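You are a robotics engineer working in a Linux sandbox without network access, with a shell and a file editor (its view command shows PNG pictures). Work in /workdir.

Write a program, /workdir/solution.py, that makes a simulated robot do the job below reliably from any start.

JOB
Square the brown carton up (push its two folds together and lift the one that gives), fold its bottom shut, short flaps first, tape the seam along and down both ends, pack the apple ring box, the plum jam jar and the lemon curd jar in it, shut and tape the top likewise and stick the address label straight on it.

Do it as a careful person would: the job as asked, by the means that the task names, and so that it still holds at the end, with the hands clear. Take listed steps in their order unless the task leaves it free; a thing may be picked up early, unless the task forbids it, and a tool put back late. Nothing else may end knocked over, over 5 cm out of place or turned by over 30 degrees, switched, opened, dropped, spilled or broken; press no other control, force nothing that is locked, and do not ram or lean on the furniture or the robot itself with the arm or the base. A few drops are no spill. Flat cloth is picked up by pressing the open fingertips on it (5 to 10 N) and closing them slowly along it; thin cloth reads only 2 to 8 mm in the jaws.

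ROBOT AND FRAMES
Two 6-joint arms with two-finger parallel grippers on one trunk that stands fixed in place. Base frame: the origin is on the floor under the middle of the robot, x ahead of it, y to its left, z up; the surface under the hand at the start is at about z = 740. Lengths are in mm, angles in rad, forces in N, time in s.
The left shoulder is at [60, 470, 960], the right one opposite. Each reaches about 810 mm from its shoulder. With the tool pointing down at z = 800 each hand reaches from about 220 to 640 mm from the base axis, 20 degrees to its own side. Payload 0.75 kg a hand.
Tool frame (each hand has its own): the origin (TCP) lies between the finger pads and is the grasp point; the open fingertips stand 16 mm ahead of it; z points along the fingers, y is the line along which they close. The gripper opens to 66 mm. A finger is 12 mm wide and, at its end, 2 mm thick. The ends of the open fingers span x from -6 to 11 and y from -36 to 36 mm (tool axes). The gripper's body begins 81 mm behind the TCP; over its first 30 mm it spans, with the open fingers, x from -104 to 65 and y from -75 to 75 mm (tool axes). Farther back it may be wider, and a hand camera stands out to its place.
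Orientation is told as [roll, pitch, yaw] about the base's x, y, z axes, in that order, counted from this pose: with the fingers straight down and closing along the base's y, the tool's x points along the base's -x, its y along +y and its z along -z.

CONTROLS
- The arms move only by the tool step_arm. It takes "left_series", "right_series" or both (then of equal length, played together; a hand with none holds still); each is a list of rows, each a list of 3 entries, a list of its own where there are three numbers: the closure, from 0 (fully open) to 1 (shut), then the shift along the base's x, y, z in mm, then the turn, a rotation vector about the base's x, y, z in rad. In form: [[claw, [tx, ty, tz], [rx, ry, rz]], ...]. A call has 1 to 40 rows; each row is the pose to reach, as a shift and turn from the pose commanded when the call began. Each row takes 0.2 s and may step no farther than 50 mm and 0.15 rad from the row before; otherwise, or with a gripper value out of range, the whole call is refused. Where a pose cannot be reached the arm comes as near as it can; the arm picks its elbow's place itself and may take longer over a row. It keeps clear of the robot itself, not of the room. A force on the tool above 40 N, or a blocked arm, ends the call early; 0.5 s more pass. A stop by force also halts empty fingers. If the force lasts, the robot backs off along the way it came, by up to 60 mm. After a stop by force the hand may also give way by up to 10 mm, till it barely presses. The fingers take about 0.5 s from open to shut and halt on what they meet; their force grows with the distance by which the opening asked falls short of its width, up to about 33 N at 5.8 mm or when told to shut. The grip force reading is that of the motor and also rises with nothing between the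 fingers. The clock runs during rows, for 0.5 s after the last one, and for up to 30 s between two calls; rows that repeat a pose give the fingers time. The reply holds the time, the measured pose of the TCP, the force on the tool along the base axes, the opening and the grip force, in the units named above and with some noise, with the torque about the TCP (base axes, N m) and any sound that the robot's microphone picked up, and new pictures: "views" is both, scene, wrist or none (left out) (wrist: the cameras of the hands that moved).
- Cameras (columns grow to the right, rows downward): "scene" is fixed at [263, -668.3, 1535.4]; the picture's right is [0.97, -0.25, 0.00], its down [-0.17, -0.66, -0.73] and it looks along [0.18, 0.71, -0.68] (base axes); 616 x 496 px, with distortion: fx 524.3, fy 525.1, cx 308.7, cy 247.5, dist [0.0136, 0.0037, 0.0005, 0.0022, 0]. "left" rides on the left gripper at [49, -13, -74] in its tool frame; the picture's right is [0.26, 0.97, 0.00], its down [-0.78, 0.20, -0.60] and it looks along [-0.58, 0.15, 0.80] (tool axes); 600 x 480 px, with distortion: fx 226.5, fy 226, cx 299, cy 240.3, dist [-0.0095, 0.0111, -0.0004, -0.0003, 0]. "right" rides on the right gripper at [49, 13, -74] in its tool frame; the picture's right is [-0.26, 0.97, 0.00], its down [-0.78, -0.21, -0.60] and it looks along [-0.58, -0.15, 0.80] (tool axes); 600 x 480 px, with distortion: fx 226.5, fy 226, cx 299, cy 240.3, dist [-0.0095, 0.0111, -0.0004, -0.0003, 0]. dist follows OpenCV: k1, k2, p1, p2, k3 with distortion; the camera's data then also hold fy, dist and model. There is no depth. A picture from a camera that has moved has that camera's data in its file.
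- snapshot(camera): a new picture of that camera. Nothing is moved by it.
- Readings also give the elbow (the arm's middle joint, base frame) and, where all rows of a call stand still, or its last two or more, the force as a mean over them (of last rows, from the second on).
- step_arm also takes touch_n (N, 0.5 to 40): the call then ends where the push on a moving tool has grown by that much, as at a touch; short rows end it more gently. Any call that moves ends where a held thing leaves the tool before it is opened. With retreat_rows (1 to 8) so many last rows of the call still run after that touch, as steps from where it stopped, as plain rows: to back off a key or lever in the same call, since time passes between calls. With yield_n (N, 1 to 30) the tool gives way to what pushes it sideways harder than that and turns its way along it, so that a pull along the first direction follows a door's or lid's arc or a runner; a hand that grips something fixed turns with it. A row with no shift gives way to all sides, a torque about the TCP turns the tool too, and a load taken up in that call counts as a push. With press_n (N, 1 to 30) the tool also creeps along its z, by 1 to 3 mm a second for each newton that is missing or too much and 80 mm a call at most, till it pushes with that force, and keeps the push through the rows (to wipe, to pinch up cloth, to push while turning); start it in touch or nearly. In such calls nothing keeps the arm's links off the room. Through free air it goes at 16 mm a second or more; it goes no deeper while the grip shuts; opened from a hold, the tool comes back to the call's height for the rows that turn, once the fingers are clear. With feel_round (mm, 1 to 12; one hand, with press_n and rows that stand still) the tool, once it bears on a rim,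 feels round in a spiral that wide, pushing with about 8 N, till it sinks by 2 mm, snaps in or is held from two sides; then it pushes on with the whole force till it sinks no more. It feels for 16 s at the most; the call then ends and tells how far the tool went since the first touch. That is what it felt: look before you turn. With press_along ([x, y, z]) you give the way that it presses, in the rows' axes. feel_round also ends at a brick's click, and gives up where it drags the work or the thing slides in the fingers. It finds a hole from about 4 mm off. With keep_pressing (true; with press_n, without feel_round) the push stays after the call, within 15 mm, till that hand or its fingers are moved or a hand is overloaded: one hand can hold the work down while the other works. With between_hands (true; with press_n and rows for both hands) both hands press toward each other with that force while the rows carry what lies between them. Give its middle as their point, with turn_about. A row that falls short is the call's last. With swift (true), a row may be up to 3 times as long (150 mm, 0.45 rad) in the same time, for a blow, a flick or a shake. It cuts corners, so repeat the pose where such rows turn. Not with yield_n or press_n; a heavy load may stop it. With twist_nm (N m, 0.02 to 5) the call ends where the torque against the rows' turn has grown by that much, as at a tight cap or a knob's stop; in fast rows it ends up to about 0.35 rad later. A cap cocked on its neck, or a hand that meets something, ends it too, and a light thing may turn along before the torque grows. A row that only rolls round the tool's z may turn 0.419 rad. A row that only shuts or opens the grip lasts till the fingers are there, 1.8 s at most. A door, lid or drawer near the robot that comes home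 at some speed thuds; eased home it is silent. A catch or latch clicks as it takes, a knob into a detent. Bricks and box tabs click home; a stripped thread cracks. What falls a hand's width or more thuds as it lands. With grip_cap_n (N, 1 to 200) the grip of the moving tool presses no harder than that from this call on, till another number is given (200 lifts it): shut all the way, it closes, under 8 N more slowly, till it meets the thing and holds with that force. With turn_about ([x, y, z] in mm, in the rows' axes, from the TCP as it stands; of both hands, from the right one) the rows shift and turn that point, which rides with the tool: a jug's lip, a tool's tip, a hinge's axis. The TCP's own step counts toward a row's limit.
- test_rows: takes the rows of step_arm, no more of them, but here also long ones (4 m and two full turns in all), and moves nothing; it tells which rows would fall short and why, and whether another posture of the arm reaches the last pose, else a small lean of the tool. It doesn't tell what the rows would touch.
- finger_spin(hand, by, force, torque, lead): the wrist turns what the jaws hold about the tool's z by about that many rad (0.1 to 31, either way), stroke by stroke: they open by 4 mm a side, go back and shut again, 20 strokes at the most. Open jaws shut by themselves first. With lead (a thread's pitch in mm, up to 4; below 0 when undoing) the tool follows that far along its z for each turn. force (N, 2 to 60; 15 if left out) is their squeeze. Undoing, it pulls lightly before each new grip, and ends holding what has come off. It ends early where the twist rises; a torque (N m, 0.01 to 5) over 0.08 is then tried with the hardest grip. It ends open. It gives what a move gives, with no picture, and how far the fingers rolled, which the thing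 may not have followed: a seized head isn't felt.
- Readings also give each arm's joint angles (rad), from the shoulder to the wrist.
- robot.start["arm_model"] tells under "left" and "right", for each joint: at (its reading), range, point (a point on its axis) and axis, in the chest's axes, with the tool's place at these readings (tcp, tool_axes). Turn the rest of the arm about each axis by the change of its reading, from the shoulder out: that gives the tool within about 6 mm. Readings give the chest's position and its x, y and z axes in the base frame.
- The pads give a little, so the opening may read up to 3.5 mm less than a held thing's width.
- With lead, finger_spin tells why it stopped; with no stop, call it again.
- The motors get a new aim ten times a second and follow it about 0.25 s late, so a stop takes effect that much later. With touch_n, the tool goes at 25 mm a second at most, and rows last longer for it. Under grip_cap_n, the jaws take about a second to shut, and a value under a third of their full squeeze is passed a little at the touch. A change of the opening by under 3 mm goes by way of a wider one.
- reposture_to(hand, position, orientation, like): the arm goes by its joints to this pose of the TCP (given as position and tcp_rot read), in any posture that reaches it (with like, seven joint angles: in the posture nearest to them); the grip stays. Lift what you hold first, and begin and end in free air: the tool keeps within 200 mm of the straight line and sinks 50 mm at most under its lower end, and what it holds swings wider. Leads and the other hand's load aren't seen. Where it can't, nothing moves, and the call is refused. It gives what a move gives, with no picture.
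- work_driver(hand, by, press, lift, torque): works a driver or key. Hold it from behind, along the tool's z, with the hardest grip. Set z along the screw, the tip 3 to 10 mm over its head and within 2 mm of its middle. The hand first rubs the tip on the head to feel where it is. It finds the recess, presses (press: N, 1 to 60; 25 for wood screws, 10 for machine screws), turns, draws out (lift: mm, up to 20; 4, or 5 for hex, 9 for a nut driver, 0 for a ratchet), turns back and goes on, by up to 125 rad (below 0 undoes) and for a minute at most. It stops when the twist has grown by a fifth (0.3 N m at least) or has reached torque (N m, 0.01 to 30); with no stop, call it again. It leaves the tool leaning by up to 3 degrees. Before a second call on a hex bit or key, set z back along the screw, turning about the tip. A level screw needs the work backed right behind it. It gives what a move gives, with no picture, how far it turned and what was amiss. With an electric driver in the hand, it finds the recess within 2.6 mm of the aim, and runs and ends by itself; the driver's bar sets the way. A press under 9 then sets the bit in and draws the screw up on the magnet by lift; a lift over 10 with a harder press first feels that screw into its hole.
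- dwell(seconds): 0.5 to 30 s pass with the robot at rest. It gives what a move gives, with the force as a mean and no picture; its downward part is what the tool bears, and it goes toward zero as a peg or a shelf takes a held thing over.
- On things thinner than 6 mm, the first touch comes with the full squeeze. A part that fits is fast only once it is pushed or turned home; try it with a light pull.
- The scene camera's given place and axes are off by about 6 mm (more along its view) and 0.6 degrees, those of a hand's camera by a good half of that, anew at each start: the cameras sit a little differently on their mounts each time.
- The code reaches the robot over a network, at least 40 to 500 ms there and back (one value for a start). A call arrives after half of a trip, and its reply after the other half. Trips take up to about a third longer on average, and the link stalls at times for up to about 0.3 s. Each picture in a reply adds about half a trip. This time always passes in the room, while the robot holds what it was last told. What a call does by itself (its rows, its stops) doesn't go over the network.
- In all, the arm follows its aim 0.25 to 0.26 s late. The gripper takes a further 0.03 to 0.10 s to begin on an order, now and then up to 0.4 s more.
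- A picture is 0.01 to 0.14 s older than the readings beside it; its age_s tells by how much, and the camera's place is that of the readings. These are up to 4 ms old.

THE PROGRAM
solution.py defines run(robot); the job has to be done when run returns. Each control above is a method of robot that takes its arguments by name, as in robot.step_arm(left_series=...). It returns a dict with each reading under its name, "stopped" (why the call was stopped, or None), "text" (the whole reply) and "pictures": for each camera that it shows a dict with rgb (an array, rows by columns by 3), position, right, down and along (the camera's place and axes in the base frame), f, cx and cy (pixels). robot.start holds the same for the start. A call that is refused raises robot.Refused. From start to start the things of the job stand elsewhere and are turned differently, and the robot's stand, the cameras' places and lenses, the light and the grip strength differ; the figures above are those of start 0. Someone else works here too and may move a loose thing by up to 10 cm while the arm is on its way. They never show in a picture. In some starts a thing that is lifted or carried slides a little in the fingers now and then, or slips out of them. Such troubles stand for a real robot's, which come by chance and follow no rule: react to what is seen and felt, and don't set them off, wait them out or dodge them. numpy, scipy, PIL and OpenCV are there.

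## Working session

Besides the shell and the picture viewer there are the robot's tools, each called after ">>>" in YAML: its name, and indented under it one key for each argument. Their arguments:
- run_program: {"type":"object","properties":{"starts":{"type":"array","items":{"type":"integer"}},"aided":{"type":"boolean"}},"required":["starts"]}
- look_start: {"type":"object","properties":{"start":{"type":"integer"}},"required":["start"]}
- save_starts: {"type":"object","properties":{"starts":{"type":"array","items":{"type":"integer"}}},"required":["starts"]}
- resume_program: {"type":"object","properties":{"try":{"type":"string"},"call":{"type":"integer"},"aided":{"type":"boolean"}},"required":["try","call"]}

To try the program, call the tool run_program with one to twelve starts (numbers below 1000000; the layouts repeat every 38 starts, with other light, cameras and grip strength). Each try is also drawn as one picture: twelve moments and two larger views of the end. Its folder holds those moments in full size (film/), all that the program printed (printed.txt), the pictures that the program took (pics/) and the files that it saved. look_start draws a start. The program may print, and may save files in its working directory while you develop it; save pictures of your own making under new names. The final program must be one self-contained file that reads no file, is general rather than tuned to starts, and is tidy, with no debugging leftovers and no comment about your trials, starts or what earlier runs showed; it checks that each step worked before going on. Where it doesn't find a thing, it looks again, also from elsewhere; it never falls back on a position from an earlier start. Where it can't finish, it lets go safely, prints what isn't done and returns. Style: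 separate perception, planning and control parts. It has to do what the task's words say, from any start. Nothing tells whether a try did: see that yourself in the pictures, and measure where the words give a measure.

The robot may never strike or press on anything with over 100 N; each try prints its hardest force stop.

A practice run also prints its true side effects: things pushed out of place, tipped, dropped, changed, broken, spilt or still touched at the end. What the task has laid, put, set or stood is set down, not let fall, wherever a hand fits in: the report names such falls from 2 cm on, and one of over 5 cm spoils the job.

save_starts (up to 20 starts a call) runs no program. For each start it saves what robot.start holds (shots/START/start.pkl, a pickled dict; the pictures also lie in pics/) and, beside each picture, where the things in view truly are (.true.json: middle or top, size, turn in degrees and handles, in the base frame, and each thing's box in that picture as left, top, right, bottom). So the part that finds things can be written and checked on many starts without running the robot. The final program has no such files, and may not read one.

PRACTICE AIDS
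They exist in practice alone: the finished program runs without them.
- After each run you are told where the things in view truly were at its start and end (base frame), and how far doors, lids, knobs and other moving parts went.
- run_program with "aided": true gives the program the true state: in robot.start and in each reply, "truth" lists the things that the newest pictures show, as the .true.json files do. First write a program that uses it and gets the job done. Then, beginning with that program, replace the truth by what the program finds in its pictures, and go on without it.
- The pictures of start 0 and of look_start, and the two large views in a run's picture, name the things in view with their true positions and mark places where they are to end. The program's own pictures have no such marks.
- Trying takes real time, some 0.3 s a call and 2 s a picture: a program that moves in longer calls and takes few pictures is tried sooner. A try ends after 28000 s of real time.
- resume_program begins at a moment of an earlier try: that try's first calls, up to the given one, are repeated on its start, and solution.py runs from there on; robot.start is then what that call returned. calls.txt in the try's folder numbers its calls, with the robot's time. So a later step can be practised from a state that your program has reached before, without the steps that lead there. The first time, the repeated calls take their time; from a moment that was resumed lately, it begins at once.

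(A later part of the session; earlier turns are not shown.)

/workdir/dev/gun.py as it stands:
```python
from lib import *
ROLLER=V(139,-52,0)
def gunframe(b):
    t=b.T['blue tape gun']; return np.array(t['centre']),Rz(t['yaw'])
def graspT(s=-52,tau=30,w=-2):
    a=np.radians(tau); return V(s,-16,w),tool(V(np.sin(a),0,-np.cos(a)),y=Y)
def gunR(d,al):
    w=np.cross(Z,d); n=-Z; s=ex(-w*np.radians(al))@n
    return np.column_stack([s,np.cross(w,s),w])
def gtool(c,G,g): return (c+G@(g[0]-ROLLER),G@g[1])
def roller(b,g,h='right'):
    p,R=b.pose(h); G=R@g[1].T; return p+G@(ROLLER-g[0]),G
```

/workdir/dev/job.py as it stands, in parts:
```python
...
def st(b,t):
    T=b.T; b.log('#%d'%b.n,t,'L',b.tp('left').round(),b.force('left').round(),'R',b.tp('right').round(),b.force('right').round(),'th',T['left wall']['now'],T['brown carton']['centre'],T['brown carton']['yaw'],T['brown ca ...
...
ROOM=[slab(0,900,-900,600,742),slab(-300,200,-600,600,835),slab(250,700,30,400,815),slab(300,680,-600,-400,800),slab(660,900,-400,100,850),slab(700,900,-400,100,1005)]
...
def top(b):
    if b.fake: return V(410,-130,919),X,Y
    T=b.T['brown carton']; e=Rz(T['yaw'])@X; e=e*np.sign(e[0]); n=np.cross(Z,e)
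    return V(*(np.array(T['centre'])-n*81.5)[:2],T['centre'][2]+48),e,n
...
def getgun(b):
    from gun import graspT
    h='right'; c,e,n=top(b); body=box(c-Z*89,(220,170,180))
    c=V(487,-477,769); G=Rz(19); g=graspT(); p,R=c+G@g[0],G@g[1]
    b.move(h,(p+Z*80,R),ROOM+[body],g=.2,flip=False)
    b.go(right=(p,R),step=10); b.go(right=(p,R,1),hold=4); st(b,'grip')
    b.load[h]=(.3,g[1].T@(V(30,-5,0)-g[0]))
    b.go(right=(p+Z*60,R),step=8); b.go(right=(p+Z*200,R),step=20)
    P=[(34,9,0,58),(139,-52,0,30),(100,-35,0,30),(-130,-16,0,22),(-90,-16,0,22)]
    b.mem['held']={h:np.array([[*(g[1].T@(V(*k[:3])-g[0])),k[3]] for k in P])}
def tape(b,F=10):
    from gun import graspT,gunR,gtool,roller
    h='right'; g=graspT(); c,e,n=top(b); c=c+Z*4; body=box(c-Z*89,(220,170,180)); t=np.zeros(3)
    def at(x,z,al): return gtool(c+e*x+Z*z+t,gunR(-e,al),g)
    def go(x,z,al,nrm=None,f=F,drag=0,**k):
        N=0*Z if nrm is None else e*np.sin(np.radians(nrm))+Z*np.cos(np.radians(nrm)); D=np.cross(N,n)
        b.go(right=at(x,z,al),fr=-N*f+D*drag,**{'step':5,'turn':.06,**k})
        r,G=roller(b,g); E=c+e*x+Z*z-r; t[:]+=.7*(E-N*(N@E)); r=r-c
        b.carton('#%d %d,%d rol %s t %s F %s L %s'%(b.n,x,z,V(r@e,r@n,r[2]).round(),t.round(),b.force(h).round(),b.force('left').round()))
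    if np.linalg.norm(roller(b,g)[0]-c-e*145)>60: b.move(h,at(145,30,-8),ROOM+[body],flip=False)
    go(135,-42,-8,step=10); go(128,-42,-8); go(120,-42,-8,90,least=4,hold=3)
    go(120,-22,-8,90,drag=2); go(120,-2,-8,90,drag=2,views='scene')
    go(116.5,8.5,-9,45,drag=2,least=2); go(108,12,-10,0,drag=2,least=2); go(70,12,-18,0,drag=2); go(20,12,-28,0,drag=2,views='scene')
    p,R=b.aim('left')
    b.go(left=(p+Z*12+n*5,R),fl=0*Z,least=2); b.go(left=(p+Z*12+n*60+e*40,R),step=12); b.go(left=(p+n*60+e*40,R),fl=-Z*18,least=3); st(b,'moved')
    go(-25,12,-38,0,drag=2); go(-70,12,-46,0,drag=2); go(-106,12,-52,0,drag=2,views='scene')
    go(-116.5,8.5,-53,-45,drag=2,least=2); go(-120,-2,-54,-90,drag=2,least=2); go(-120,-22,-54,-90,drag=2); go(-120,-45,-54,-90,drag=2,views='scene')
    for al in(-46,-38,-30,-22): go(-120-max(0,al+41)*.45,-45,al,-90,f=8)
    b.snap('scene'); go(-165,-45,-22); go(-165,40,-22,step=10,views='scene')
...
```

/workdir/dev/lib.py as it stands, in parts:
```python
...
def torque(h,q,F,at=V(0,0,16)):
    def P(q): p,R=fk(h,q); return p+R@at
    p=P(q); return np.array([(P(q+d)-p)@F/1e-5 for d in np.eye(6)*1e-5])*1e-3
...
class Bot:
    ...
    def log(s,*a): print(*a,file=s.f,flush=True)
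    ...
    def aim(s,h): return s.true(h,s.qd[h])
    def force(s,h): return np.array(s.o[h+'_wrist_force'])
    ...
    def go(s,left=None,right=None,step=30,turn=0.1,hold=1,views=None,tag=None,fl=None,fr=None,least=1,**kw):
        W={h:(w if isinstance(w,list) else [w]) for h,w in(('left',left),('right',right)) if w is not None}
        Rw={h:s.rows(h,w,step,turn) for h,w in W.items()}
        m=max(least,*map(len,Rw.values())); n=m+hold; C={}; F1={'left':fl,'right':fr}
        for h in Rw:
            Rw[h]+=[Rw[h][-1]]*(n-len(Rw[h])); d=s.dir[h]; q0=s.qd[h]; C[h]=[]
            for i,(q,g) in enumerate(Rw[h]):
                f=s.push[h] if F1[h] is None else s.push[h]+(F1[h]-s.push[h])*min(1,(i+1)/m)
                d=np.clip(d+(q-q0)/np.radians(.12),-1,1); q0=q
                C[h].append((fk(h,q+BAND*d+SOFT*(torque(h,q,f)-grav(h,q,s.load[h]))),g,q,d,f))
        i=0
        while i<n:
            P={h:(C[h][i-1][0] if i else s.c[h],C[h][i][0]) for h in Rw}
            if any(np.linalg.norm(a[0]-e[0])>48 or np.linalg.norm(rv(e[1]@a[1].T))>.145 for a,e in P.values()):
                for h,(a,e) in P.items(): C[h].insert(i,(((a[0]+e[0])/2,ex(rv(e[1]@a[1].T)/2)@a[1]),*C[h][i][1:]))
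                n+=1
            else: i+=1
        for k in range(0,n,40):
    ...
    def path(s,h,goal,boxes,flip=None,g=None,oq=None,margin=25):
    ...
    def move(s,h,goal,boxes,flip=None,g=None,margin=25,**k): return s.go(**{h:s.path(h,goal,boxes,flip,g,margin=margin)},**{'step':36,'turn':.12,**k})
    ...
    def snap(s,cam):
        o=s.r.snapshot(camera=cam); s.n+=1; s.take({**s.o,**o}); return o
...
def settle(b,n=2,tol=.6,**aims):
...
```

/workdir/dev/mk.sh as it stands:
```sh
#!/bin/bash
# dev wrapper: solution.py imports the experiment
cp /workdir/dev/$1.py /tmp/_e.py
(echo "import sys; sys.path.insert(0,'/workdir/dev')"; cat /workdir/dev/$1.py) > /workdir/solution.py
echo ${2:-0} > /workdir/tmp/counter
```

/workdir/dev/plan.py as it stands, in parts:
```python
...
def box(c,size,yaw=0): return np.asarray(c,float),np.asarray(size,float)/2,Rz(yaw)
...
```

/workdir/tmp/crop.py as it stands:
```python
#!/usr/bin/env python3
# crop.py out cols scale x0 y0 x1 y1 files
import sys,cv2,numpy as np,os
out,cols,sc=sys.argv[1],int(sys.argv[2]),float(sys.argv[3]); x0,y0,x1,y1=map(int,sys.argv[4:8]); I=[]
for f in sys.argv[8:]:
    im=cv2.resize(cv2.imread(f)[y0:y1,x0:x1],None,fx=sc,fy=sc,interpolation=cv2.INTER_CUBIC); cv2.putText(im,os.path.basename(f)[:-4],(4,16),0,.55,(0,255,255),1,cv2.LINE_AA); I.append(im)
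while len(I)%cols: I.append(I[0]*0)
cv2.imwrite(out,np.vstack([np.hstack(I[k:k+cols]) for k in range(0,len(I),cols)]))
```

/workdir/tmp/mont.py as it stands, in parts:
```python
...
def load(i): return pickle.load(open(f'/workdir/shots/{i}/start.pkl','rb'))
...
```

>>> resume_program:
  try: "038_start0"
  call: 75
  aided: true

```text
start 0: the program crashed; ended at 226 s after 14 calls; force stops 0; side effects: pc carton back bottom is still touched; pc gun is still touched; pc carton front bottom is still touched; picture: runs/041_start0/film.png
truly, at the start (base frame, mm): brown carton middle [465.0, -14.0, 744.0], turned -89.0 degrees; apple ring box middle [408.0, 199.0, 771.0], turned 111.0 degrees; brown carton inside top [422.0, -15.0, 825.0], turned -89.0 degrees; plum jam jar middle [296.0, 109.0, 775.0], turned 28.0 degrees; lemon curd jar middle [309.0, 197.0, 775.0], turned 20.0 degrees; address label middle [569.0, 248.0, 815.0], turned -124.0 degrees; brown carton left bottom flap middle [379.0, 9.0, 750.0], turned to 0.0 degrees (shut 90.0, open 0.0); brown carton front bottom flap middle [376.0, -16.0, 744.0], turned to 0.0 degrees (shut 90.0, open 0.0); brown carton back bottom flap middle [379.0, -176.0, 753.0], turned to 0.0 degrees (shut 90.0, open 0.0); brown carton left wall middle [464.0, 11.0, 750.0], turned to 2.0 degrees (shut 90.0, open 0.0); brown carton right bottom flap middle [383.0, -201.0, 747.0], turned to -0.0 degrees (shut 90.0, open 0.0); brown carton back wall middle [467.0, -174.0, 753.0], turned to 178.0 degrees (shut 90.0, open 0.0); brown carton right wall middle [468.0, -199.0, 747.0], turned to 2.0 degrees (shut 90.0, open 0.0); brown carton left top flap middle [549.0, 13.0, 750.0], turned to 0.0 degrees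 (shut 90.0, open 0.0); brown carton front top flap middle [553.0, -12.0, 744.0], turned to 0.0 degrees (shut 90.0, open 0.0); brown carton back top flap middle [556.0, -172.0, 753.0], turned to 0.0 degrees (shut 90.0, open 0.0)
truly, at the end (base frame, mm): brown carton middle [435.0, 4.0, 871.0], turned 167.0 degrees; apple ring box middle [408.0, 200.0, 771.0], turned 110.0 degrees; brown carton inside top [417.0, -75.0, 913.0], turned 167.0 degrees; plum jam jar middle [296.0, 109.0, 775.0], turned 28.0 degrees; address label middle [569.0, 248.0, 815.0], turned -124.0 degrees; brown carton back bottom flap middle [402.0, -114.0, 919.0], turned to 90.3 degrees (shut 90.0, open 0.0); brown carton right bottom flap middle [349.0, -62.0, 915.0], turned to 90.0 degrees (shut 90.0, open 0.0); brown carton front bottom flap middle [426.0, -35.0, 923.0], turned to 83.9 degrees (shut 90.0, open 0.0); blue tape gun middle [278.0, -125.0, 1062.0], turned 1.0 degrees; brown carton left bottom flap middle [479.0, -88.0, 915.0], turned to 90.0 degrees (shut 90.0, open 0.0); brown carton back wall middle [392.0, -154.0, 871.0], turned to 92.4 degrees (shut 90.0, open 0.0); brown carton right wall middle [310.0, -51.0, 871.0], turned to 87.6 degrees (shut 90.0, open 0.0); brown carton left wall middle [518.0, -99.0, 871.0], turned to 87.6 degrees (shut 90.0, open 0.0); brown carton back top flap middle [392.0, -155.0, 782.0], turned to -1.4 degrees (shut 90.0, open 0.0); brown carton right top flap middle [310.0, -51.0, 786.0], turned to 1.1 degrees (shut 90.0, open 0.0); brown carton left top flap middle [518.0, -99.0, 786.0], turned to 0.0 degrees (shut 90.0, open 0.0)
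truly, parts that move: brown carton left bottom flap turns from 90 (shut) to 0 (open) degrees: 0 at the start, 0 to 90 on the way, 90 at the end; brown carton front bottom flap turns from 90 (shut) to 0 (open) degrees: 0 at the start, 0 to 84.1 on the way, 83.9 at the end; brown carton back bottom flap turns from 90 (shut) to 0 (open) degrees: 0 at the start, 0 to 90.3 on the way, 90.3 at the end; brown carton left wall turns from 90 (shut) to 0 (open) degrees: 2 at the start, 2 to 90.9 on the way, 87.6 at the end; brown carton right bottom flap turns from 90 (shut) to 0 (open) degrees: -0 at the start, -0 to 90 on the way, 90 at the end; brown carton back wall turns from 90 (shut) to 0 (open) degrees: 178 at the start, 89.1 to 178 on the way, 92.4 at the end; brown carton right wall turns from 90 (shut) to 0 (open) degrees: 2 at the start, 2 to 90.9 on the way, 87.6 at the end; brown carton left top flap turns from 90 (shut) to 0 (open) degrees: 0 at the start, 0 to 0 on the way, 0 at the end
Traceback (most recent call last):
  File "solution.py", line 133, in run
    stage(7,lambda:tape(b))
    ~~~~~^^^^^^^^^^^^^^^^^^
  File "solution.py", line 126, in stage
    if b.mem.get('stage',0)<n: b.log('== stage',n,'after call',b.n); b.mem['stage']=n-1; f(); b.mem['stage']=n; b.keep()
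                                                                                         ~^^
  File "solution.py", line 133, in <lambda>
    stage(7,lambda:tape(b))
                   ~~~~^^^
  File "solution.py", line 119, in tape
    go(-25,12,-38,0,drag=2); go(-70,12,-46,0,drag=2); go(-106,12,-52,0,drag=2,views='scene')
                                                      ~~^^^^^^^^^^^^^^^^^^^^^^^^^^^^^^^^^^^^
  File "solution.py", line 110, in go
    b.go(right=at(x,z,al),fr=-N*f+D*drag,**{'step':5,'turn':.06,**k})
    ~~~~^^^^^^^^^^^^^^^^^^^^^^^^^^^^^^^^^^^^^^^^^^^^^^^^^^^^^^^^^^^^^
  File "/workdir/dev/lib.py", line 76, in go
    Rw={h:s.rows(h,w,step,turn) for h,w in W.items()}
          ~~~~~~^^^^^^^^^^^^^^^
  File "/workdir/dev/lib.py", line 66, in rows
    if not ok(q1): raise RuntimeError('unreach %s %s %s'%(h,p+d*(i+1)/n,q1))
                   ^^^^^^^^^^^^^^^^^^^^^^^^^^^^^^^^^^^^^^^^^^^^^^^^^^^^^^^^^
RuntimeError: unreach right [ 225.6 -117.1 1094.9] [ 1.2 -0.5  2.4 -0.8  0.   3.1]
```

```bash
cd /workdir; R=$(tmp/L); cat $R/log.txt | cut -c1-150; python3 tmp/crop.py tmp/a.png 3 1.6 150 150 470 420 $(ls $R/pics/*scene.png | tail -6)
```

```text
state from 040_start0/state.pkl 75 0.0
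== stage 7 after call 75
    #76 135,-42 rol [133.  -0. -52.] t [ 2. -0.  7.] F [ 6.  2. -4.] L [ 0.  0. 16.] C [416, -53, 871] 176 90 bb=90 fb=84 ft~3 lb=90 lW=88 rb=90 rW=88
    #77 128,-42 rol [128.   0. -45.] t [ 2. -0.  9.] F [10.  4. -4.] L [ 1.  1. 16.] C [416, -53, 871] 176 90 bb=90 fb=84 ft~3 lb=90 lW=88 rb=90 rW=88
    #78 120,-42 rol [112.  14. -42.] t [  1. -10.   9.] F [12.  2. -4.] L [-1.  0. 16.] C [416, -53, 871] 176 90 bb=90 fb=84 ft~3 lb=90 lW=88 rb=90 rW
    #79 120,-22 rol [110.   8. -19.] t [  1. -16.   7.] F [ 4. -0. -7.] L [-0.  0. 16.] C [415, -53, 871] 176 90 bb=90 fb=84 ft~3 lb=90 lW=88 rb=90 rW
    #80 120,-2 rol [105.   4.   2.] t [  0. -18.   4.] F [ 4.  0. -7.] L [-1.  0. 16.] C [415, -53, 871] 176 90 bb=90 fb=84 ft~3 lb=90 lW=88 rb=90 rW~
    #81 116,8 rol [105.  -3.   2.] t [  2. -16.   3.] F [11.  2.  1.] L [ 1. -0. 16.] C [415, -53, 871] 176 90 bb=90 fb=84 ft~3 lb=90 lW=88 rb=90 rW~8
    #82 108,12 rol [107. -20. -10.] t [ 4. -3.  3.] F [10.  3. -2.] L [-0.  1. 16.] C [415, -53, 871] 176 90 bb=90 fb=84 ft~3 lb=90 lW=88 rb=90 rW~88
   txt #83 heard: rip
    #83 70,12 rol [ 93. -18.  -1.] t [-12.  11.   3.] F [12.  1. -2.] L [ 0.  0. 16.] C [415, -53, 871] 176 90 bb=90 fb=84 ft~3 lb=90 lW=88 rb=90 rW~8
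    #84 20,12 rol [16. -0.  4.] t [-9. 11.  3.] F [10.  1.  1.] L [-4.  1. 16.] C [415, -53, 871] 176 90 bb=90 fb=82 ft~3 lb=90 lW=91 rb=90 rW=91
#87 moved L [394. -94. 927.] [-3.  2. 17.] R [ 361. -102. 1105.] [ 2.  2. -0.] th 87.6 [415.0, -53.0, 871.0] 176.0 90
   txt #88 heard: snap
    #88 -25,12 rol [-41.  12.   2.] t [2. 2. 3.] F [3. 3. 0.] L [-3.  2. 18.] C [415, -53, 871] 176 90 bb=90 fb=84 ft~3 lb=90 lW=88 rb=90 rW=88
    #89 -70,12 rol [-74.   2.   1.] t [4. 1. 3.] F [ 2.  4. -1.] L [-2.  2. 18.] C [415, -53, 871] 176 90 bb=90 fb=84 ft~3 lb=90 lW=88 rb=90 rW=88
```

View /workdir/tmp/a.png

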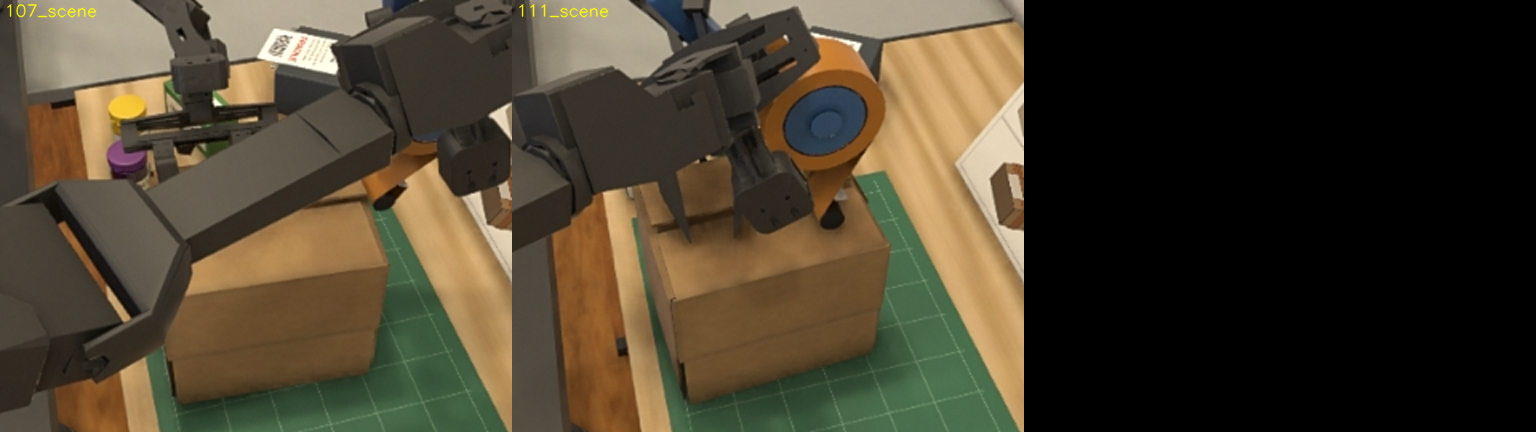

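```bash
cd /workdir; cat > tmp/gh.py <<'E'
import sys; sys.path.insert(0,'/workdir/dev')
from gun import *
h=pickle.load(open(sys.argv[1]+'/hist.pkl','rb')); g=graspT(*map(float,sys.argv[2:]))
for x in h:
    T={t['name']:t for t in x.get('truth') or []}; t=T.get('blue tape gun'); 
    if not t: continue
    p,R=x['true']['right']; G=R@g[1].T; c=p-G@g[0]
    C=np.array(t['centre']); Hd=np.array(t['handles'][0]); d=G.T@(Hd-C)
    w=T.get('brown carton back wall',{}).get('centre')
    print(x['n'],'dC',G.T@(C-c),'ang w %.1f t %.1f'%(np.degrees(np.arctan2(-d[1],-d[0]))-11.2,np.degrees(np.arctan2(d[2],-d[0]))),'tilt',t['tilt'],'gap',x['right_finger_gap'],'F',np.round(x['right_wrist_force']),x['right_moment'],w,[l for l in x['text'].split('\n') if 'heard' in l])
E
python3 tmp/gh.py runs/041_start0; python3 tmp/gh.py runs/038_start0 | tail -16
```

```text
75 dC [0.5 2.7 0.3] ang w -0.5 t 5.9 tilt 96 gap 21.6 F [-8. -3. -7.] [-0.03, 0.05, -0.11] [398.0, -216.0, 871.0] []
76 dC [0.5 2.5 0.4] ang w -1.3 t 6.1 tilt 96 gap 21.6 F [ 6.  2. -4.] [-0.04, 0.14, 0.0] [398.0, -216.0, 871.0] []
77 dC [0.2 3.2 0.2] ang w -0.7 t 6.2 tilt 96 gap 21.6 F [10.  4. -4.] [0.07, 0.12, 0.0] [398.0, -216.0, 871.0] []
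78 dC [-0.3  4.1  0.2] ang w 0.6 t 6.0 tilt 95 gap 21.6 F [12.  2. -4.] [-0.11, -0.67, -0.22] [398.0, -216.0, 871.0] []
79 dC [0.1 4.  0.3] ang w 0.8 t 5.5 tilt 95 gap 21.6 F [ 4. -0. -7.] [-0.01, -0.65, -0.18] [398.0, -216.0, 871.0] []
80 dC [-0.6  4.6  0. ] ang w 1.8 t 6.0 tilt 95 gap 21.6 F [ 4.  0. -7.] [0.03, -0.37, -0.11] [398.0, -216.0, 871.0] []
81 dC [0.2 4.3 0.8] ang w 1.5 t 5.4 tilt 95 gap 21.6 F [11.  2.  1.] [0.0, -0.34, 0.03] [398.0, -216.0, 871.0] []
82 dC [-0.6  4.4 -0.2] ang w 1.4 t 6.4 tilt 94 gap 21.7 F [10.  3. -2.] [0.07, -0.12, 0.04] [398.0, -216.0, 871.0] []
83 dC [-0.4  6.6  0.2] ang w 4.1 t 5.8 tilt 93 gap 22.5 F [12.  1. -2.] [-0.11, -0.75, -0.01] [398.0, -216.0, 871.0] ['heard: rip']
84 dC [-0.9  8.8  3.8] ang w 6.5 t 2.3 tilt 88 gap 23.0 F [10.  1.  1.] [0.04, 0.02, 0.01] [397.0, -205.0, 871.0] []
85 dC [-0.9  9.1  4.3] ang w 6.2 t 2.6 tilt 88 gap 22.9 F [7. 1. 3.] [-0.08, 0.12, 0.04] [397.0, -201.0, 871.0] []
86 dC [0.  7.3 2.2] ang w 5.2 t 5.0 tilt 91 gap 22.5 F [2. 2. 1.] [0.04, -0.18, -0.11] [393.0, -154.0, 871.0] []
87 dC [-0.1  6.8  2. ] ang w 4.5 t 5.0 tilt 91 gap 22.4 F [ 2.  2. -0.] [0.07, -0.14, -0.01] [393.0, -153.0, 871.0] []
88 dC [0.1 7.  4. ] ang w 4.6 t 3.4 tilt 89 gap 22.1 F [3. 3. 0.] [-0.01, 0.03, 0.06] [393.0, -154.0, 871.0] ['heard: snap']
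89 dC [1.  6.3 3.7] ang w 3.9 t 3.5 tilt 89 gap 22.0 F [ 2.  4. -1.] [-0.03, 0.02, 0.06] [392.0, -154.0, 871.0] []
70 dC [ -0.1   1.2 -75.6] ang w -0.7 t -0.4 tilt 0 gap 52.9 F [ 2. -1.  2.] [0.03, 0.07, 0.07] [396.0, -216.0, 871.0] []
71 dC [ 1.2 -0.2  4.8] ang w -1.1 t -0.5 tilt 0 gap 52.9 F [-3.  0.  2.] [-0.12, 0.05, -0.02] [396.0, -216.0, 871.0] []
72 dC [1.9 0.8 4.9] ang w -0.7 t -0.4 tilt 1 gap 21.7 F [-1. -0.  2.] [0.06, 0.04, 0.16] [396.0, -216.0, 871.0] []
73 dC [ 2.   0.6 -0. ] ang w -0.8 t 5.9 tilt 6 gap 21.7 F [ 2. -0. -8.] [-0.1, 0.27, -0.02] [396.0, -216.0, 871.0] []
74 dC [2.2 0.8 0.2] ang w -0.5 t 5.4 tilt 6 gap 21.7 F [ 1. -0. -8.] [-0.23, 0.12, -0.06] [396.0, -216.0, 871.0] []
75 dC [-0.5  2.2  0.6] ang w -1.1 t 6.0 tilt 95 gap 21.7 F [-9. -2. -7.] [-0.03, 0.0, -0.11] [396.0, -216.0, 871.0] []
76 dC [0.1 2.7 0.3] ang w -0.9 t 6.0 tilt 95 gap 21.7 F [ 8.  3. -5.] [-0.04, 0.1, 0.01] [396.0, -216.0, 871.0] []
77 dC [0.1 3.  0.8] ang w -0.5 t 5.6 tilt 95 gap 21.7 F [ 4.  2. -6.] [-0.03, 0.06, -0.13] [396.0, -216.0, 871.0] []
78 dC [0.3 3.1 0.2] ang w -0.9 t 5.9 tilt 95 gap 21.7 F [ 6.  3. -5.] [-0.04, 0.08, -0.11] [396.0, -216.0, 871.0] []
79 dC [-0.5  2.7  0.6] ang w -0.8 t 5.7 tilt 95 gap 21.7 F [10.  2. -5.] [-0.08, -0.35, -0.07] [396.0, -216.0, 871.0] []
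80 dC [0.2 2.9 0.1] ang w -0.4 t 6.2 tilt 95 gap 21.7 F [ 6.  0. -8.] [0.03, -0.37, -0.06] [396.0, -216.0, 871.0] []
81 dC [-0.4  2.5  0.7] ang w -0.4 t 5.6 tilt 95 gap 21.7 F [ 3.  0. -7.] [0.03, -0.4, -0.12] [396.0, -216.0, 871.0] []
82 dC [-0.2  3.4  1.1] ang w 0.0 t 5.5 tilt 95 gap 21.7 F [10.  2. -2.] [0.06, -0.05, 0.04] [396.0, -216.0, 871.0] []
83 dC [0.6 2.7 0.4] ang w -0.7 t 6.0 tilt 94 gap 21.7 F [10.  3. -2.] [-0.04, -0.27, 0.08] [396.0, -216.0, 871.0] []
84 dC [0.  3.4 2.9] ang w 0.6 t 3.6 tilt 92 gap 21.7 F [ 6.  3. -1.] [-0.09, 0.15, 0.05] [396.0, -216.0, 871.0] []
85 dC [0.5 3.3 2.3] ang w 0.4 t 4.0 tilt 92 gap 21.7 F [ 5.  3. -1.] [0.06, 0.15, 0.08] [396.0, -216.0, 871.0] []
```

```bash
cd /workdir; cat > dev/e11.py <<'E'
from job import *
from gun import graspT,gunR,gtool,roller
def run(robot):
    b=Bot(robot); b.fake=False
    h='right'; g=graspT(); c,e,n=top(b); c=c+Z*2
    g=(Ry(6).T@(g[0]-V(.3,2.7,.4)),Ry(6).T@g[1]); t=np.zeros(3)
    def at(x,z,al): return gtool(c+e*x+Z*z+t,gunR(-e,al),g)
    def go(x,z,al,N=0*Z,f=0,**k):
        b.go(right=at(x,z,al),fr=-N*f,**{'step':5,**k}); r,G=roller(b,g); E=c+e*x+Z*z-r; t[:]+=.7*(E-N*(N@E)); r=r-c; T=b.T['blue tape gun']
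        b.log('#%d %d,%d f%d rol %s F %s M %s gap %s'%(b.n,x,z,f,V(r@e,r@n,r[2]).round(),b.force(h).round(),b.o['right_moment'],b.o['right_finger_gap']),T['tilt'],b.T['brown carton back wall'[13:]]['centre'])
    go(135,-50,-8,step=10); go(128,-50,-8); go(124,-50,-8)
    for i,f in enumerate((4,8,12,16)): go(120,-50+i*9,-8,e,f,least=2); go(120,-41+i*9,-8,e,f)
    go(135,-14,-8); go(135,30,-8); go(90,25,-25); go(90,18,-25); go(90,14,-25)
    for x,f in((80,0),(70,2),(60,4),(50,6),(40,8),(30,10)): go(x+10,12,-25,Z,f,least=2); go(x,12,-25,Z,f,step=3)
    go(30,50,-25,views='scene')
E
dev/mk.sh e11
```

```text
(no output)
```

>>> resume_program:
  try: "038_start0"
  call: 75
  aided: true

```text
start 0: the program ran to its end; ended at 242 s after 29 calls; force stops 0; side effects: pc carton back bottom is still touched; pc gun is still touched; picture: runs/042_start0/film.png
truly, at the start (base frame, mm): brown carton middle [465.0, -14.0, 744.0], turned -89.0 degrees; apple ring box middle [408.0, 199.0, 771.0], turned 111.0 degrees; brown carton inside top [422.0, -15.0, 825.0], turned -89.0 degrees; plum jam jar middle [296.0, 109.0, 775.0], turned 28.0 degrees; lemon curd jar middle [309.0, 197.0, 775.0], turned 20.0 degrees; address label middle [569.0, 248.0, 815.0], turned -124.0 degrees; brown carton left bottom flap middle [379.0, 9.0, 750.0], turned to 0.0 degrees (shut 90.0, open 0.0); brown carton front bottom flap middle [376.0, -16.0, 744.0], turned to 0.0 degrees (shut 90.0, open 0.0); brown carton back bottom flap middle [379.0, -176.0, 753.0], turned to 0.0 degrees (shut 90.0, open 0.0); brown carton left wall middle [464.0, 11.0, 750.0], turned to 2.0 degrees (shut 90.0, open 0.0); brown carton right bottom flap middle [383.0, -201.0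, 747.0], turned to -0.0 degrees (shut 90.0, open 0.0); brown carton back wall middle [467.0, -174.0, 753.0], turned to 178.0 degrees (shut 90.0, open 0.0); brown carton right wall middle [468.0, -199.0, 747.0], turned to 2.0 degrees (shut 90.0, open 0.0); brown carton left top flap middle [549.0, 13.0, 750.0], turned to 0.0 degrees (shut 90.0, open 0.0); brown carton front top flap middle [553.0, -12.0, 744.0], turned to 0.0 degrees (shut 90.0, open 0.0); brown carton back top flap middle [556.0, -172.0, 753.0], turned to 0.0 degrees (shut 90.0, open 0.0)
truly, at the end (base frame, mm): brown carton middle [412.0, -52.0, 871.0], turned 177.0 degrees; apple ring box middle [408.0, 200.0, 771.0], turned 110.0 degrees; brown carton inside top [408.0, -134.0, 913.0], turned 177.0 degrees; plum jam jar middle [296.0, 109.0, 775.0], turned 28.0 degrees; lemon curd jar middle [309.0, 197.0, 775.0], turned 20.0 degrees; address label middle [569.0, 248.0, 815.0], turned -124.0 degrees; brown carton right bottom flap middle [339.0, -132.0, 915.0], turned to 90.0 degrees (shut 90.0, open 0.0); brown carton back bottom flap middle [400.0, -175.0, 919.0], turned to 90.3 degrees (shut 90.0, open 0.0); brown carton front bottom flap middle [410.0, -93.0, 919.0], turned to 90.0 degrees (shut 90.0, open 0.0); blue tape gun middle [420.0, -130.0, 1112.0], turned 0.0 degrees; brown carton right wall middle [298.0, -128.0, 871.0], turned to 87.6 degrees (shut 90.0, open 0.0); brown carton back wall middle [398.0, -215.0, 871.0], turned to 92.4 degrees (shut 90.0, open 0.0); brown carton left bottom flap middle [471.0, -136.0, 915.0], turned to 90.0 degrees (shut 90.0, open 0.0); brown carton right top flap middle [299.0, -128.0, 786.0], turned to 1.1 degrees (shut 90.0, open 0.0); brown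 carton left wall middle [512.0, -139.0, 871.0], turned to 87.6 degrees (shut 90.0, open 0.0); brown carton back top flap middle [398.0, -215.0, 782.0], turned to 0.1 degrees (shut 90.0, open 0.0)
truly, parts that move: brown carton left bottom flap turns from 90 (shut) to 0 (open) degrees: 0 at the start, 0 to 90 on the way, 90 at the end; brown carton front bottom flap turns from 90 (shut) to 0 (open) degrees: 0 at the start, 0 to 90.3 on the way, 90 at the end; brown carton back bottom flap turns from 90 (shut) to 0 (open) degrees: 0 at the start, 0 to 90.3 on the way, 90.3 at the end; brown carton left wall turns from 90 (shut) to 0 (open) degrees: 2 at the start, 2 to 87.6 on the way, 87.6 at the end; brown carton right bottom flap turns from 90 (shut) to 0 (open) degrees: -0 at the start, -0 to 90 on the way, 90 at the end; brown carton back wall turns from 90 (shut) to 0 (open) degrees: 178 at the start, 92.4 to 178 on the way, 92.4 at the end; brown carton right wall turns from 90 (shut) to 0 (open) degrees: 2 at the start, 2 to 87.6 on the way, 87.6 at the end; brown carton left top flap turns from 90 (shut) to 0 (open) degrees: 0 at the start, 0 to 0 on the way, 0 at the end
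```

```bash
cd /workdir; R=$(tmp/L); cat $R/log.txt | cut -c1-150; python3 tmp/crop.py tmp/a.png 1 1.6 150 150 470 420 $(ls $R/pics/*scene.png | tail -1)
```

```text
state from 041_start0/state.pkl 75 0.0
#76 135,-50 f0 rol [133.  -1. -61.] F [ 9.  3. -2.] M [-0.05, 0.18, 0.05] gap 21.6 90 [398.0, -216.0, 871.0]
#77 128,-50 f0 rol [124.  -2. -57.] F [ 4.  2. -6.] M [0.12, 0.05, -0.07] gap 21.6 89 [398.0, -216.0, 871.0]
#78 124,-50 f0 rol [126.  -0. -49.] F [ 1.  0. -6.] M [0.13, 0.06, -0.09] gap 21.6 89 [398.0, -216.0, 871.0]
#79 120,-50 f4 rol [117.   9. -47.] F [11.  4. -3.] M [0.1, -0.07, 0.07] gap 21.6 90 [398.0, -216.0, 871.0]
#80 120,-41 f4 rol [117.   2. -41.] F [ 3.  1. -8.] M [0.07, -0.34, -0.06] gap 21.6 89 [398.0, -216.0, 871.0]
#81 120,-41 f8 rol [115.   4. -40.] F [11.  2. -4.] M [-0.08, -0.52, -0.07] gap 21.6 89 [398.0, -216.0, 871.0]
#82 120,-32 f8 rol [114.   4. -30.] F [10.  3. -3.] M [-0.11, -0.22, 0.07] gap 21.6 89 [398.0, -216.0, 871.0]
   txt #83 heard: rip
#83 120,-32 f12 rol [109.   5. -32.] F [10.  0. -6.] M [0.01, -0.79, -0.13] gap 21.7 89 [398.0, -216.0, 871.0]
#84 120,-23 f12 rol [108.   4. -24.] F [ 4. -0. -8.] M [0.06, -0.63, -0.1] gap 21.9 89 [398.0, -216.0, 871.0]
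#85 120,-23 f16 rol [102.   6. -23.] F [14.  2. -3.] M [0.0, -0.88, -0.08] gap 22.1 88 [398.0, -216.0, 871.0]
   txt #86 heard: rip
#86 120,-14 f16 rol [101.   7. -14.] F [ 6.  1. -6.] M [0.01, -0.75, 0.01] gap 22.1 89 [398.0, -215.0, 871.0]
#87 135,-14 f0 rol [137. -29.  -9.] F [-8. -3. -7.] M [0.11, 0.06, -0.07] gap 21.5 92 [398.0, -215.0, 871.0]
#88 135,30 f0 rol [135.  -7.  32.] F [-8. -4. -8.] M [0.13, 0.07, -0.07] gap 21.5 92 [398.0, -215.0, 871.0]
#89 90,25 f0 rol [90. -1. 22.] F [ 5.  2. -1.] M [-0.02, 0.27, 0.08] gap 21.4 92 [398.0, -215.0, 871.0]
#90 90,18 f0 rol [92.  0. 20.] F [6. 3. 0.] M [-0.07, 0.07, 0.07] gap 21.4 92 [398.0, -215.0, 871.0]
#91 90,14 f0 rol [92.  0. 17.] F [ 6.  3. -0.] M [-0.02, 0.04, 0.07] gap 21.4 92 [398.0, -215.0, 871.0]
#92 90,12 f0 rol [92. -1. 13.] F [ 6.  4. -1.] M [-0.02, -0.01, 0.11] gap 21.4 92 [398.0, -215.0, 871.0]
#93 80,12 f0 rol [81. -0. 13.] F [6. 3. 0.] M [0.07, 0.03, 0.09] gap 21.4 92 [398.0, -215.0, 871.0]
   txt #94 heard: rip
#94 80,12 f2 rol [80. -1. 14.] F [5. 2. 2.] M [-0.13, -0.01, 0.04] gap 21.4 92 [398.0, -215.0, 871.0]
   txt #95 heard: rip
#95 70,12 f2 rol [72. -1. 13.] F [4. 2. 0.] M [0.1, -0.27, -0.05] gap 21.4 92 [398.0, -215.0, 871.0]
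#96 70,12 f4 rol [72. -1. 13.] F [5. 2. 2.] M [-0.06, -0.18, 0.13] gap 21.4 92 [398.0, -215.0, 871.0]
#97 60,12 f4 rol [61. -0. 13.] F [5. 3. 1.] M [0.05, -0.11, 0.07] gap 21.4 92 [398.0, -215.0, 871.0]
#98 60,12 f6 rol [61. -1. 14.] F [4. 2. 2.] M [0.01, -0.16, 0.1] gap 21.4 92 [398.0, -215.0, 871.0]
   txt #99 heard: rip
#99 50,12 f6 rol [51.  0. 13.] F [4. 2. 3.] M [0.01, -0.19, 0.12] gap 21.4 92 [398.0, -215.0, 871.0]
#100 50,12 f8 rol [50. -0. 13.] F [4. 2. 2.] M [0.13, -0.45, -0.06] gap 21.4 91 [398.0, -215.0, 871.0]
   txt #101 heard: rip
#101 40,12 f8 rol [40. -1. 13.] F [4. 1. 4.] M [-0.04, -0.32, 0.08] gap 21.4 91 [398.0, -215.0, 871.0]
#102 40,12 f10 rol [40. -1. 13.] F [2. 0. 4.] M [-0.15, -0.19, 0.05] gap 21.4 91 [398.0, -215.0, 871.0]
#103 30,12 f10 rol [33. -1. 13.] F [5. 2. 5.] M [-0.04, -0.37, 0.12] gap 21.4 91 [398.0, -215.0, 871.0]
#104 30,50 f0 rol [17.  3. 44.] F [ 1.  1. -7.] M [0.13, 0.15, -0.05] gap 21.4 91 [398.0, -215.0, 871.0]
```

View /workdir/tmp/a.png

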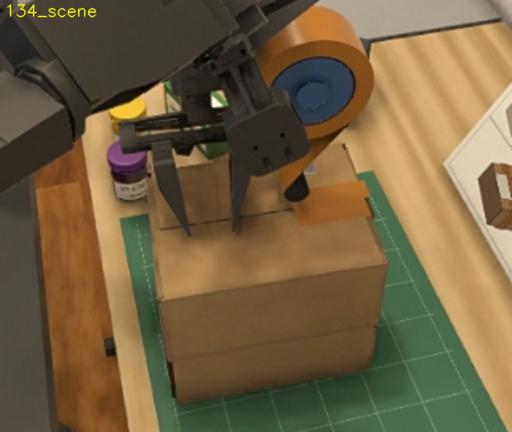

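```bash
cd /workdir
python3 - <<'E'
s=open('dev/lib.py').read()
s=s.replace("SOFT*(torque(h,q,f)-grav","SOFT*(torque(h,q,f,s.mem.get('at',{}).get(h,V(0,0,16)))-grav")
open('dev/lib.py','w').write(s)
s=open('dev/gun.py').read()
s=s.replace("def graspT(s=-52,tau=30,w=-2):","def graspT(s=-41,tau=45,w=-6):").replace("y=Y)","y=-Y)")
open('dev/gun.py','w').write(s)
s=open('dev/job.py').read()
s=s.replace("    b.move(h,(p+Z*80,R),ROOM+[body],g=.2,flip=False)\n    b.go(right=(p,R),step=10); b.go","    b.move(h,(p+Z*70,R),ROOM+[body],g=.3,flip=False)\n    b.go(right=(p+Z*6,R),step=10); settle(b,right=(p,R),tol=1); b.snap(h); b.go")
s=s.replace("b.go(right=(p,R,1),hold=4); st(b,'grip')","b.go(right=(None,None,1),hold=4); st(b,'grip')")
s=s.replace("    b.mem['held']=","    b.mem['at']={h:g[1].T@(V(139,-52,0)-g[0])}\n    b.mem['held']=")
i=s.index("def tape(b"); j=s.index("def run(robot)")
new='''def tape(b,F=8,W=6.5):
    from gun import graspT,gunR,gtool,roller
    h='right'; g=graspT(); c,e,n=top(b); c=c+Z*2; body=box(c-Z*89,(220,170,180)); t=np.zeros(3)
    def at(x,z,al): return gtool(c+e*x+Z*z+t,gunR(-e,al),g)
    def go(x,z,al,nrm=None,f=0,drag=0,**k):
        N=0*Z if nrm is None else e*np.sin(np.radians(nrm))+Z*np.cos(np.radians(nrm)); D=np.cross(N,n)
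        b.go(right=at(x,z,al),fr=-N*f+D*drag,**{'step':5,'turn':.06,**k})
        r,G=roller(b,g); E=c+e*x+Z*z-r; t[:]+=.7*(E-N*(N@E) if nrm in(None,0,90,-90) else n*(n@E)); r=r-c
        b.log('#%d %d,%d rol %s t %s F %s M %s'%(b.n,x,z,V(r@e,r@n,r[2]).round(),t.round(),b.force(h).round(),b.o['right_moment']),b.T['back wall']['centre'],np.degrees(b.qd[h]).round())
    if np.linalg.norm(roller(b,g)[0]-c-e*145)>60: b.move(h,at(145,30,-20),ROOM+[body],flip=False)
    go(135,-45,-18,step=10); go(126,-45,-18); go(120,-45,-18,90,W,least=4,hold=3)
    go(120,-25,-18,90,W,2); go(120,-5,-18,90,W,2,views='scene')
    go(116.5,8.5,-19,45,F,2,least=3); go(106,12,-20,0,F,2,least=3); go(70,12,-24,0,F,2); go(20,12,-28,0,F,2,views='scene')
    if b.mem.get('halt'): return
    p,R=b.aim('left')
    b.go(left=(p+Z*12+n*5,R),fl=0*Z,least=2); b.go(left=(p+Z*12+n*60+e*40,R),step=12); b.go(left=(p+n*60+e*40,R),fl=-Z*18,least=3); st(b,'moved')
    go(-25,12,-38,0,F,2); go(-70,12,-46,0,F,2); go(-104,12,-54,0,F,2,views='scene')
    go(-116.5,8.5,-56,-45,F,2,least=2); go(-120,-4,-58,-90,W,2,least=2); go(-120,-25,-58,-90,W,2); go(-120,-50,-58,-90,W,2,views='scene')
    for al in(-48,-40,-32,-24): go(-120-max(0,al+41)*.45,-50,al,-90,W)
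    b.snap('scene'); go(-165,-50,-24); go(-165,40,-24,step=10,views='scene')
'''
open('dev/job.py','w').write(s[:i]+new+s[j:])
E
python3 dev/job.py 2>&1 | tail -8;  sed -n '/stage 6/,$p' tmp/log.txt | cut -c1-40,90-; dev/mk.sh job
```

```text
   route right 3 [ 33.  45.  22.   9. 107. 126.] clr [31.]
   route left 3 [41. 24. 82. 48. 49. 16.] clr [31.]
   route right 3 [ 12.   3. 105.  37.  69. -91.] clr [55.]
   route right 1 [-17.  14. 137. 111.  27.  39.] clr [21.]
   route right 3 [ 26.  23.  57.  35.  66. -77.] clr [15.]
#106 -165,-50 rol [-149.    8.  -53.] t [-3. -2. -2.] F [-0. -0.  0.] M [0.01, 0.02, 0.01] [467.0, -174.0, 753.0] [ 65. -22. 129.   4.  23. -37.]
#107 -165,40 rol [-161.    2.   44.] t [-6. -4. -5.] F [-0. -0.  0.] M [0.01, 0.02, 0.01] [467.0, -174.0, 753.0] [ 67. -27. 115.  -1.  42. -31.]

== stage 6 after call 71
   route right 1 [-17.  14. 137. 111.  2
#77 grip L [ 345. -138.  897.] [-0. -0. 465.0, -14.0, 744.0] -89.0 0
== stage 7 after call 79
   route right 3 [ 26.  23.  57.  35.  6
#82 135,-45 rol [145.   4. -44.] t [-7. 7.0, -174.0, 753.0] [ 27.  23.  72.  38.  56. -83.]
#83 126,-45 rol [130.   2. -32.] t [-10.[467.0, -174.0, 753.0] [ 27.  19.  77.  39.  54. -83.]
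#84 120,-45 rol [ 96.  19. -46.] t [-10.[467.0, -174.0, 753.0] [ 28.  18.  81.  40.  52. -85.]
#85 120,-25 rol [100.   5. -18.] t [-10.[467.0, -174.0, 753.0] [ 26.  16.  79.  39.  56. -84.]
#86 120,-5 rol [100.   1.  -3.] t [-10. 467.0, -174.0, 753.0] [ 26.  16.  77.  38.  58. -82.]
#87 116,8 rol [86. -2. -6.] t [-10. -20.0, -174.0, 753.0] [ 26.  14.  78.  38.  58. -82.]
#88 106,12 rol [ 95. -16.  -5.] t [ -2. 467.0, -174.0, 753.0] [ 27.  11.  81.  37.  56. -82.]
#89 70,12 rol [66. -5. -7.] t [  1.  -5.0, -174.0, 753.0] [ 32.   4.  92.  36.  47. -82.]
#90 20,12 rol [17. -2. -9.] t [  3.  -4.0, -174.0, 753.0] [ 39.  -6. 105.  33.  38. -80.]
#93 moved L [387. -77. 895.] [-0. -0.  05.0, -14.0, 744.0] -89.0 0
#94 -25,12 rol [-27.  -1. -12.] t [  5. 467.0, -174.0, 753.0] [ 52. -18. 122.  15.  21. -65.]
#95 -70,12 rol [-72.  -0. -14.] t [  6. 467.0, -174.0, 753.0] [ 69. -24. 132. -46.  17.  -3.]
#96 -104,12 rol [-107.   -1.  -25.] t [ 1] [467.0, -174.0, 753.0] [ 86. -25. 139. -84.  31.  37.]
#97 -116,8 rol [-98. -12. -21.] t [  8. 467.0, -174.0, 753.0] [ 91. -24. 141. -89.  36.  43.]
#98 -120,-4 rol [-91.  -7. -23.] t [ 8. 7.0, -174.0, 753.0] [ 94. -19. 142. -96.  40.  52.]
#99 -120,-25 rol [-90.  -2. -31.] t [ 8.67.0, -174.0, 753.0] [ 94. -17. 142. -99.  40.  55.]
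#100 -120,-50 rol [-90.  -1. -52.] t [ 8467.0, -174.0, 753.0] [  94.  -14.  144. -105.   41.   63.]
#101 -120,-50 rol [-86.   7. -35.] t [ 8467.0, -174.0, 753.0] [ 84. -19. 139. -88.  26.  46.]
#102 -120,-50 rol [-87.   5. -46.] t [  ] [467.0, -174.0, 753.0] [ 75. -21. 136. -61.  16.  21.]
#103 -124,-50 rol [-87.   2. -56.] t [ 8467.0, -174.0, 753.0] [ 66. -21. 132. -11.  15. -28.]
#104 -127,-50 rol [-86.   0. -52.] t [ 8467.0, -174.0, 753.0] [ 58. -18. 126.  19.  24. -55.]
#106 -165,-50 rol [-149.    8.  -53.] t ] [467.0, -174.0, 753.0] [ 65. -22. 129.   4.  23. -37.]
#107 -165,40 rol [-161.    2.   44.] t [ [467.0, -174.0, 753.0] [ 67. -27. 115.  -1.  42. -31.]
```

>>> resume_program:
  try: "038_start0"
  call: 69
  aided: true

```text
start 0: the program ran to its end; ended at 261 s after 35 calls; force stops 0; side effects: pc carton back bottom is still touched; pc gun is still touched; pc carton front bottom is still touched; picture: runs/043_start0/film.png
truly, at the start (base frame, mm): brown carton middle [465.0, -14.0, 744.0], turned -89.0 degrees; apple ring box middle [408.0, 199.0, 771.0], turned 111.0 degrees; brown carton inside top [422.0, -15.0, 825.0], turned -89.0 degrees; plum jam jar middle [296.0, 109.0, 775.0], turned 28.0 degrees; lemon curd jar middle [309.0, 197.0, 775.0], turned 20.0 degrees; address label middle [569.0, 248.0, 815.0], turned -124.0 degrees; brown carton left bottom flap middle [379.0, 9.0, 750.0], turned to 0.0 degrees (shut 90.0, open 0.0); brown carton front bottom flap middle [376.0, -16.0, 744.0], turned to 0.0 degrees (shut 90.0, open 0.0); brown carton back bottom flap middle [379.0, -176.0, 753.0], turned to 0.0 degrees (shut 90.0, open 0.0); brown carton left wall middle [464.0, 11.0, 750.0], turned to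 2.0 degrees (shut 90.0, open 0.0); brown carton right bottom flap middle [383.0, -201.0, 747.0], turned to -0.0 degrees (shut 90.0, open 0.0); brown carton back wall middle [467.0, -174.0, 753.0], turned to 178.0 degrees (shut 90.0, open 0.0); brown carton right wall middle [468.0, -199.0, 747.0], turned to 2.0 degrees (shut 90.0, open 0.0); brown carton left top flap middle [549.0, 13.0, 750.0], turned to 0.0 degrees (shut 90.0, open 0.0); brown carton front top flap middle [553.0, -12.0, 744.0], turned to 0.0 degrees (shut 90.0, open 0.0); brown carton back top flap middle [556.0, -172.0, 753.0], turned to 0.0 degrees (shut 90.0, open 0.0)
truly, at the end (base frame, mm): brown carton middle [456.0, 6.0, 871.0], turned 166.0 degrees; apple ring box middle [408.0, 200.0, 771.0], turned 110.0 degrees; brown carton inside top [437.0, -73.0, 913.0], turned 166.0 degrees; plum jam jar middle [296.0, 109.0, 775.0], turned 28.0 degrees; lemon curd jar middle [309.0, 197.0, 775.0], turned 20.0 degrees; address label middle [569.0, 248.0, 815.0], turned -124.0 degrees; brown carton back bottom flap middle [421.0, -112.0, 921.0], turned to 86.9 degrees (shut 90.0, open 0.0); brown carton right bottom flap middle [369.0, -58.0, 915.0], turned to 89.6 degrees (shut 90.0, open 0.0); blue tape gun middle [209.0, -147.0, 1101.0], turned -19.0 degrees; brown carton front bottom flap middle [447.0, -32.0, 928.0], turned to 77.8 degrees (shut 90.0, open 0.0); brown carton back wall middle [411.0, -151.0, 871.0], turned to 92.4 degrees (shut 90.0, open 0.0); brown carton right wall middle [330.0, -47.0, 871.0], turned to 87.6 degrees (shut 90.0, open 0.0); brown carton left bottom flap middle [498.0, -87.0, 916.0], turned to 89.4 degrees (shut 90.0, open 0.0); brown carton left wall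 middle [537.0, -98.0, 871.0], turned to 87.6 degrees (shut 90.0, open 0.0); brown carton right top flap middle [331.0, -47.0, 786.0], turned to 1.1 degrees (shut 90.0, open 0.0); brown carton back top flap middle [411.0, -153.0, 782.0], turned to -3.2 degrees (shut 90.0, open 0.0)
truly, parts that move: brown carton left bottom flap turns from 90 (shut) to 0 (open) degrees: 0 at the start, 0 to 99.3 on the way, 89.4 at the end; brown carton front bottom flap turns from 90 (shut) to 0 (open) degrees: 0 at the start, -1.9 to 90.3 on the way, 77.8 at the end; brown carton back bottom flap turns from 90 (shut) to 0 (open) degrees: 0 at the start, -5.1 to 90.3 on the way, 86.9 at the end; brown carton left wall turns from 90 (shut) to 0 (open) degrees: 2 at the start, 2 to 135 on the way, 87.6 at the end; brown carton right bottom flap turns from 90 (shut) to 0 (open) degrees: -0 at the start, -0 to 104.4 on the way, 89.6 at the end; brown carton back wall turns from 90 (shut) to 0 (open) degrees: 178 at the start, 45 to 178 on the way, 92.4 at the end; brown carton right wall turns from 90 (shut) to 0 (open) degrees: 2 at the start, 2 to 135 on the way, 87.6 at the end; brown carton left top flap turns from 90 (shut) to 0 (open) degrees: 0 at the start, 0 to 0 on the way, 0 at the end
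```

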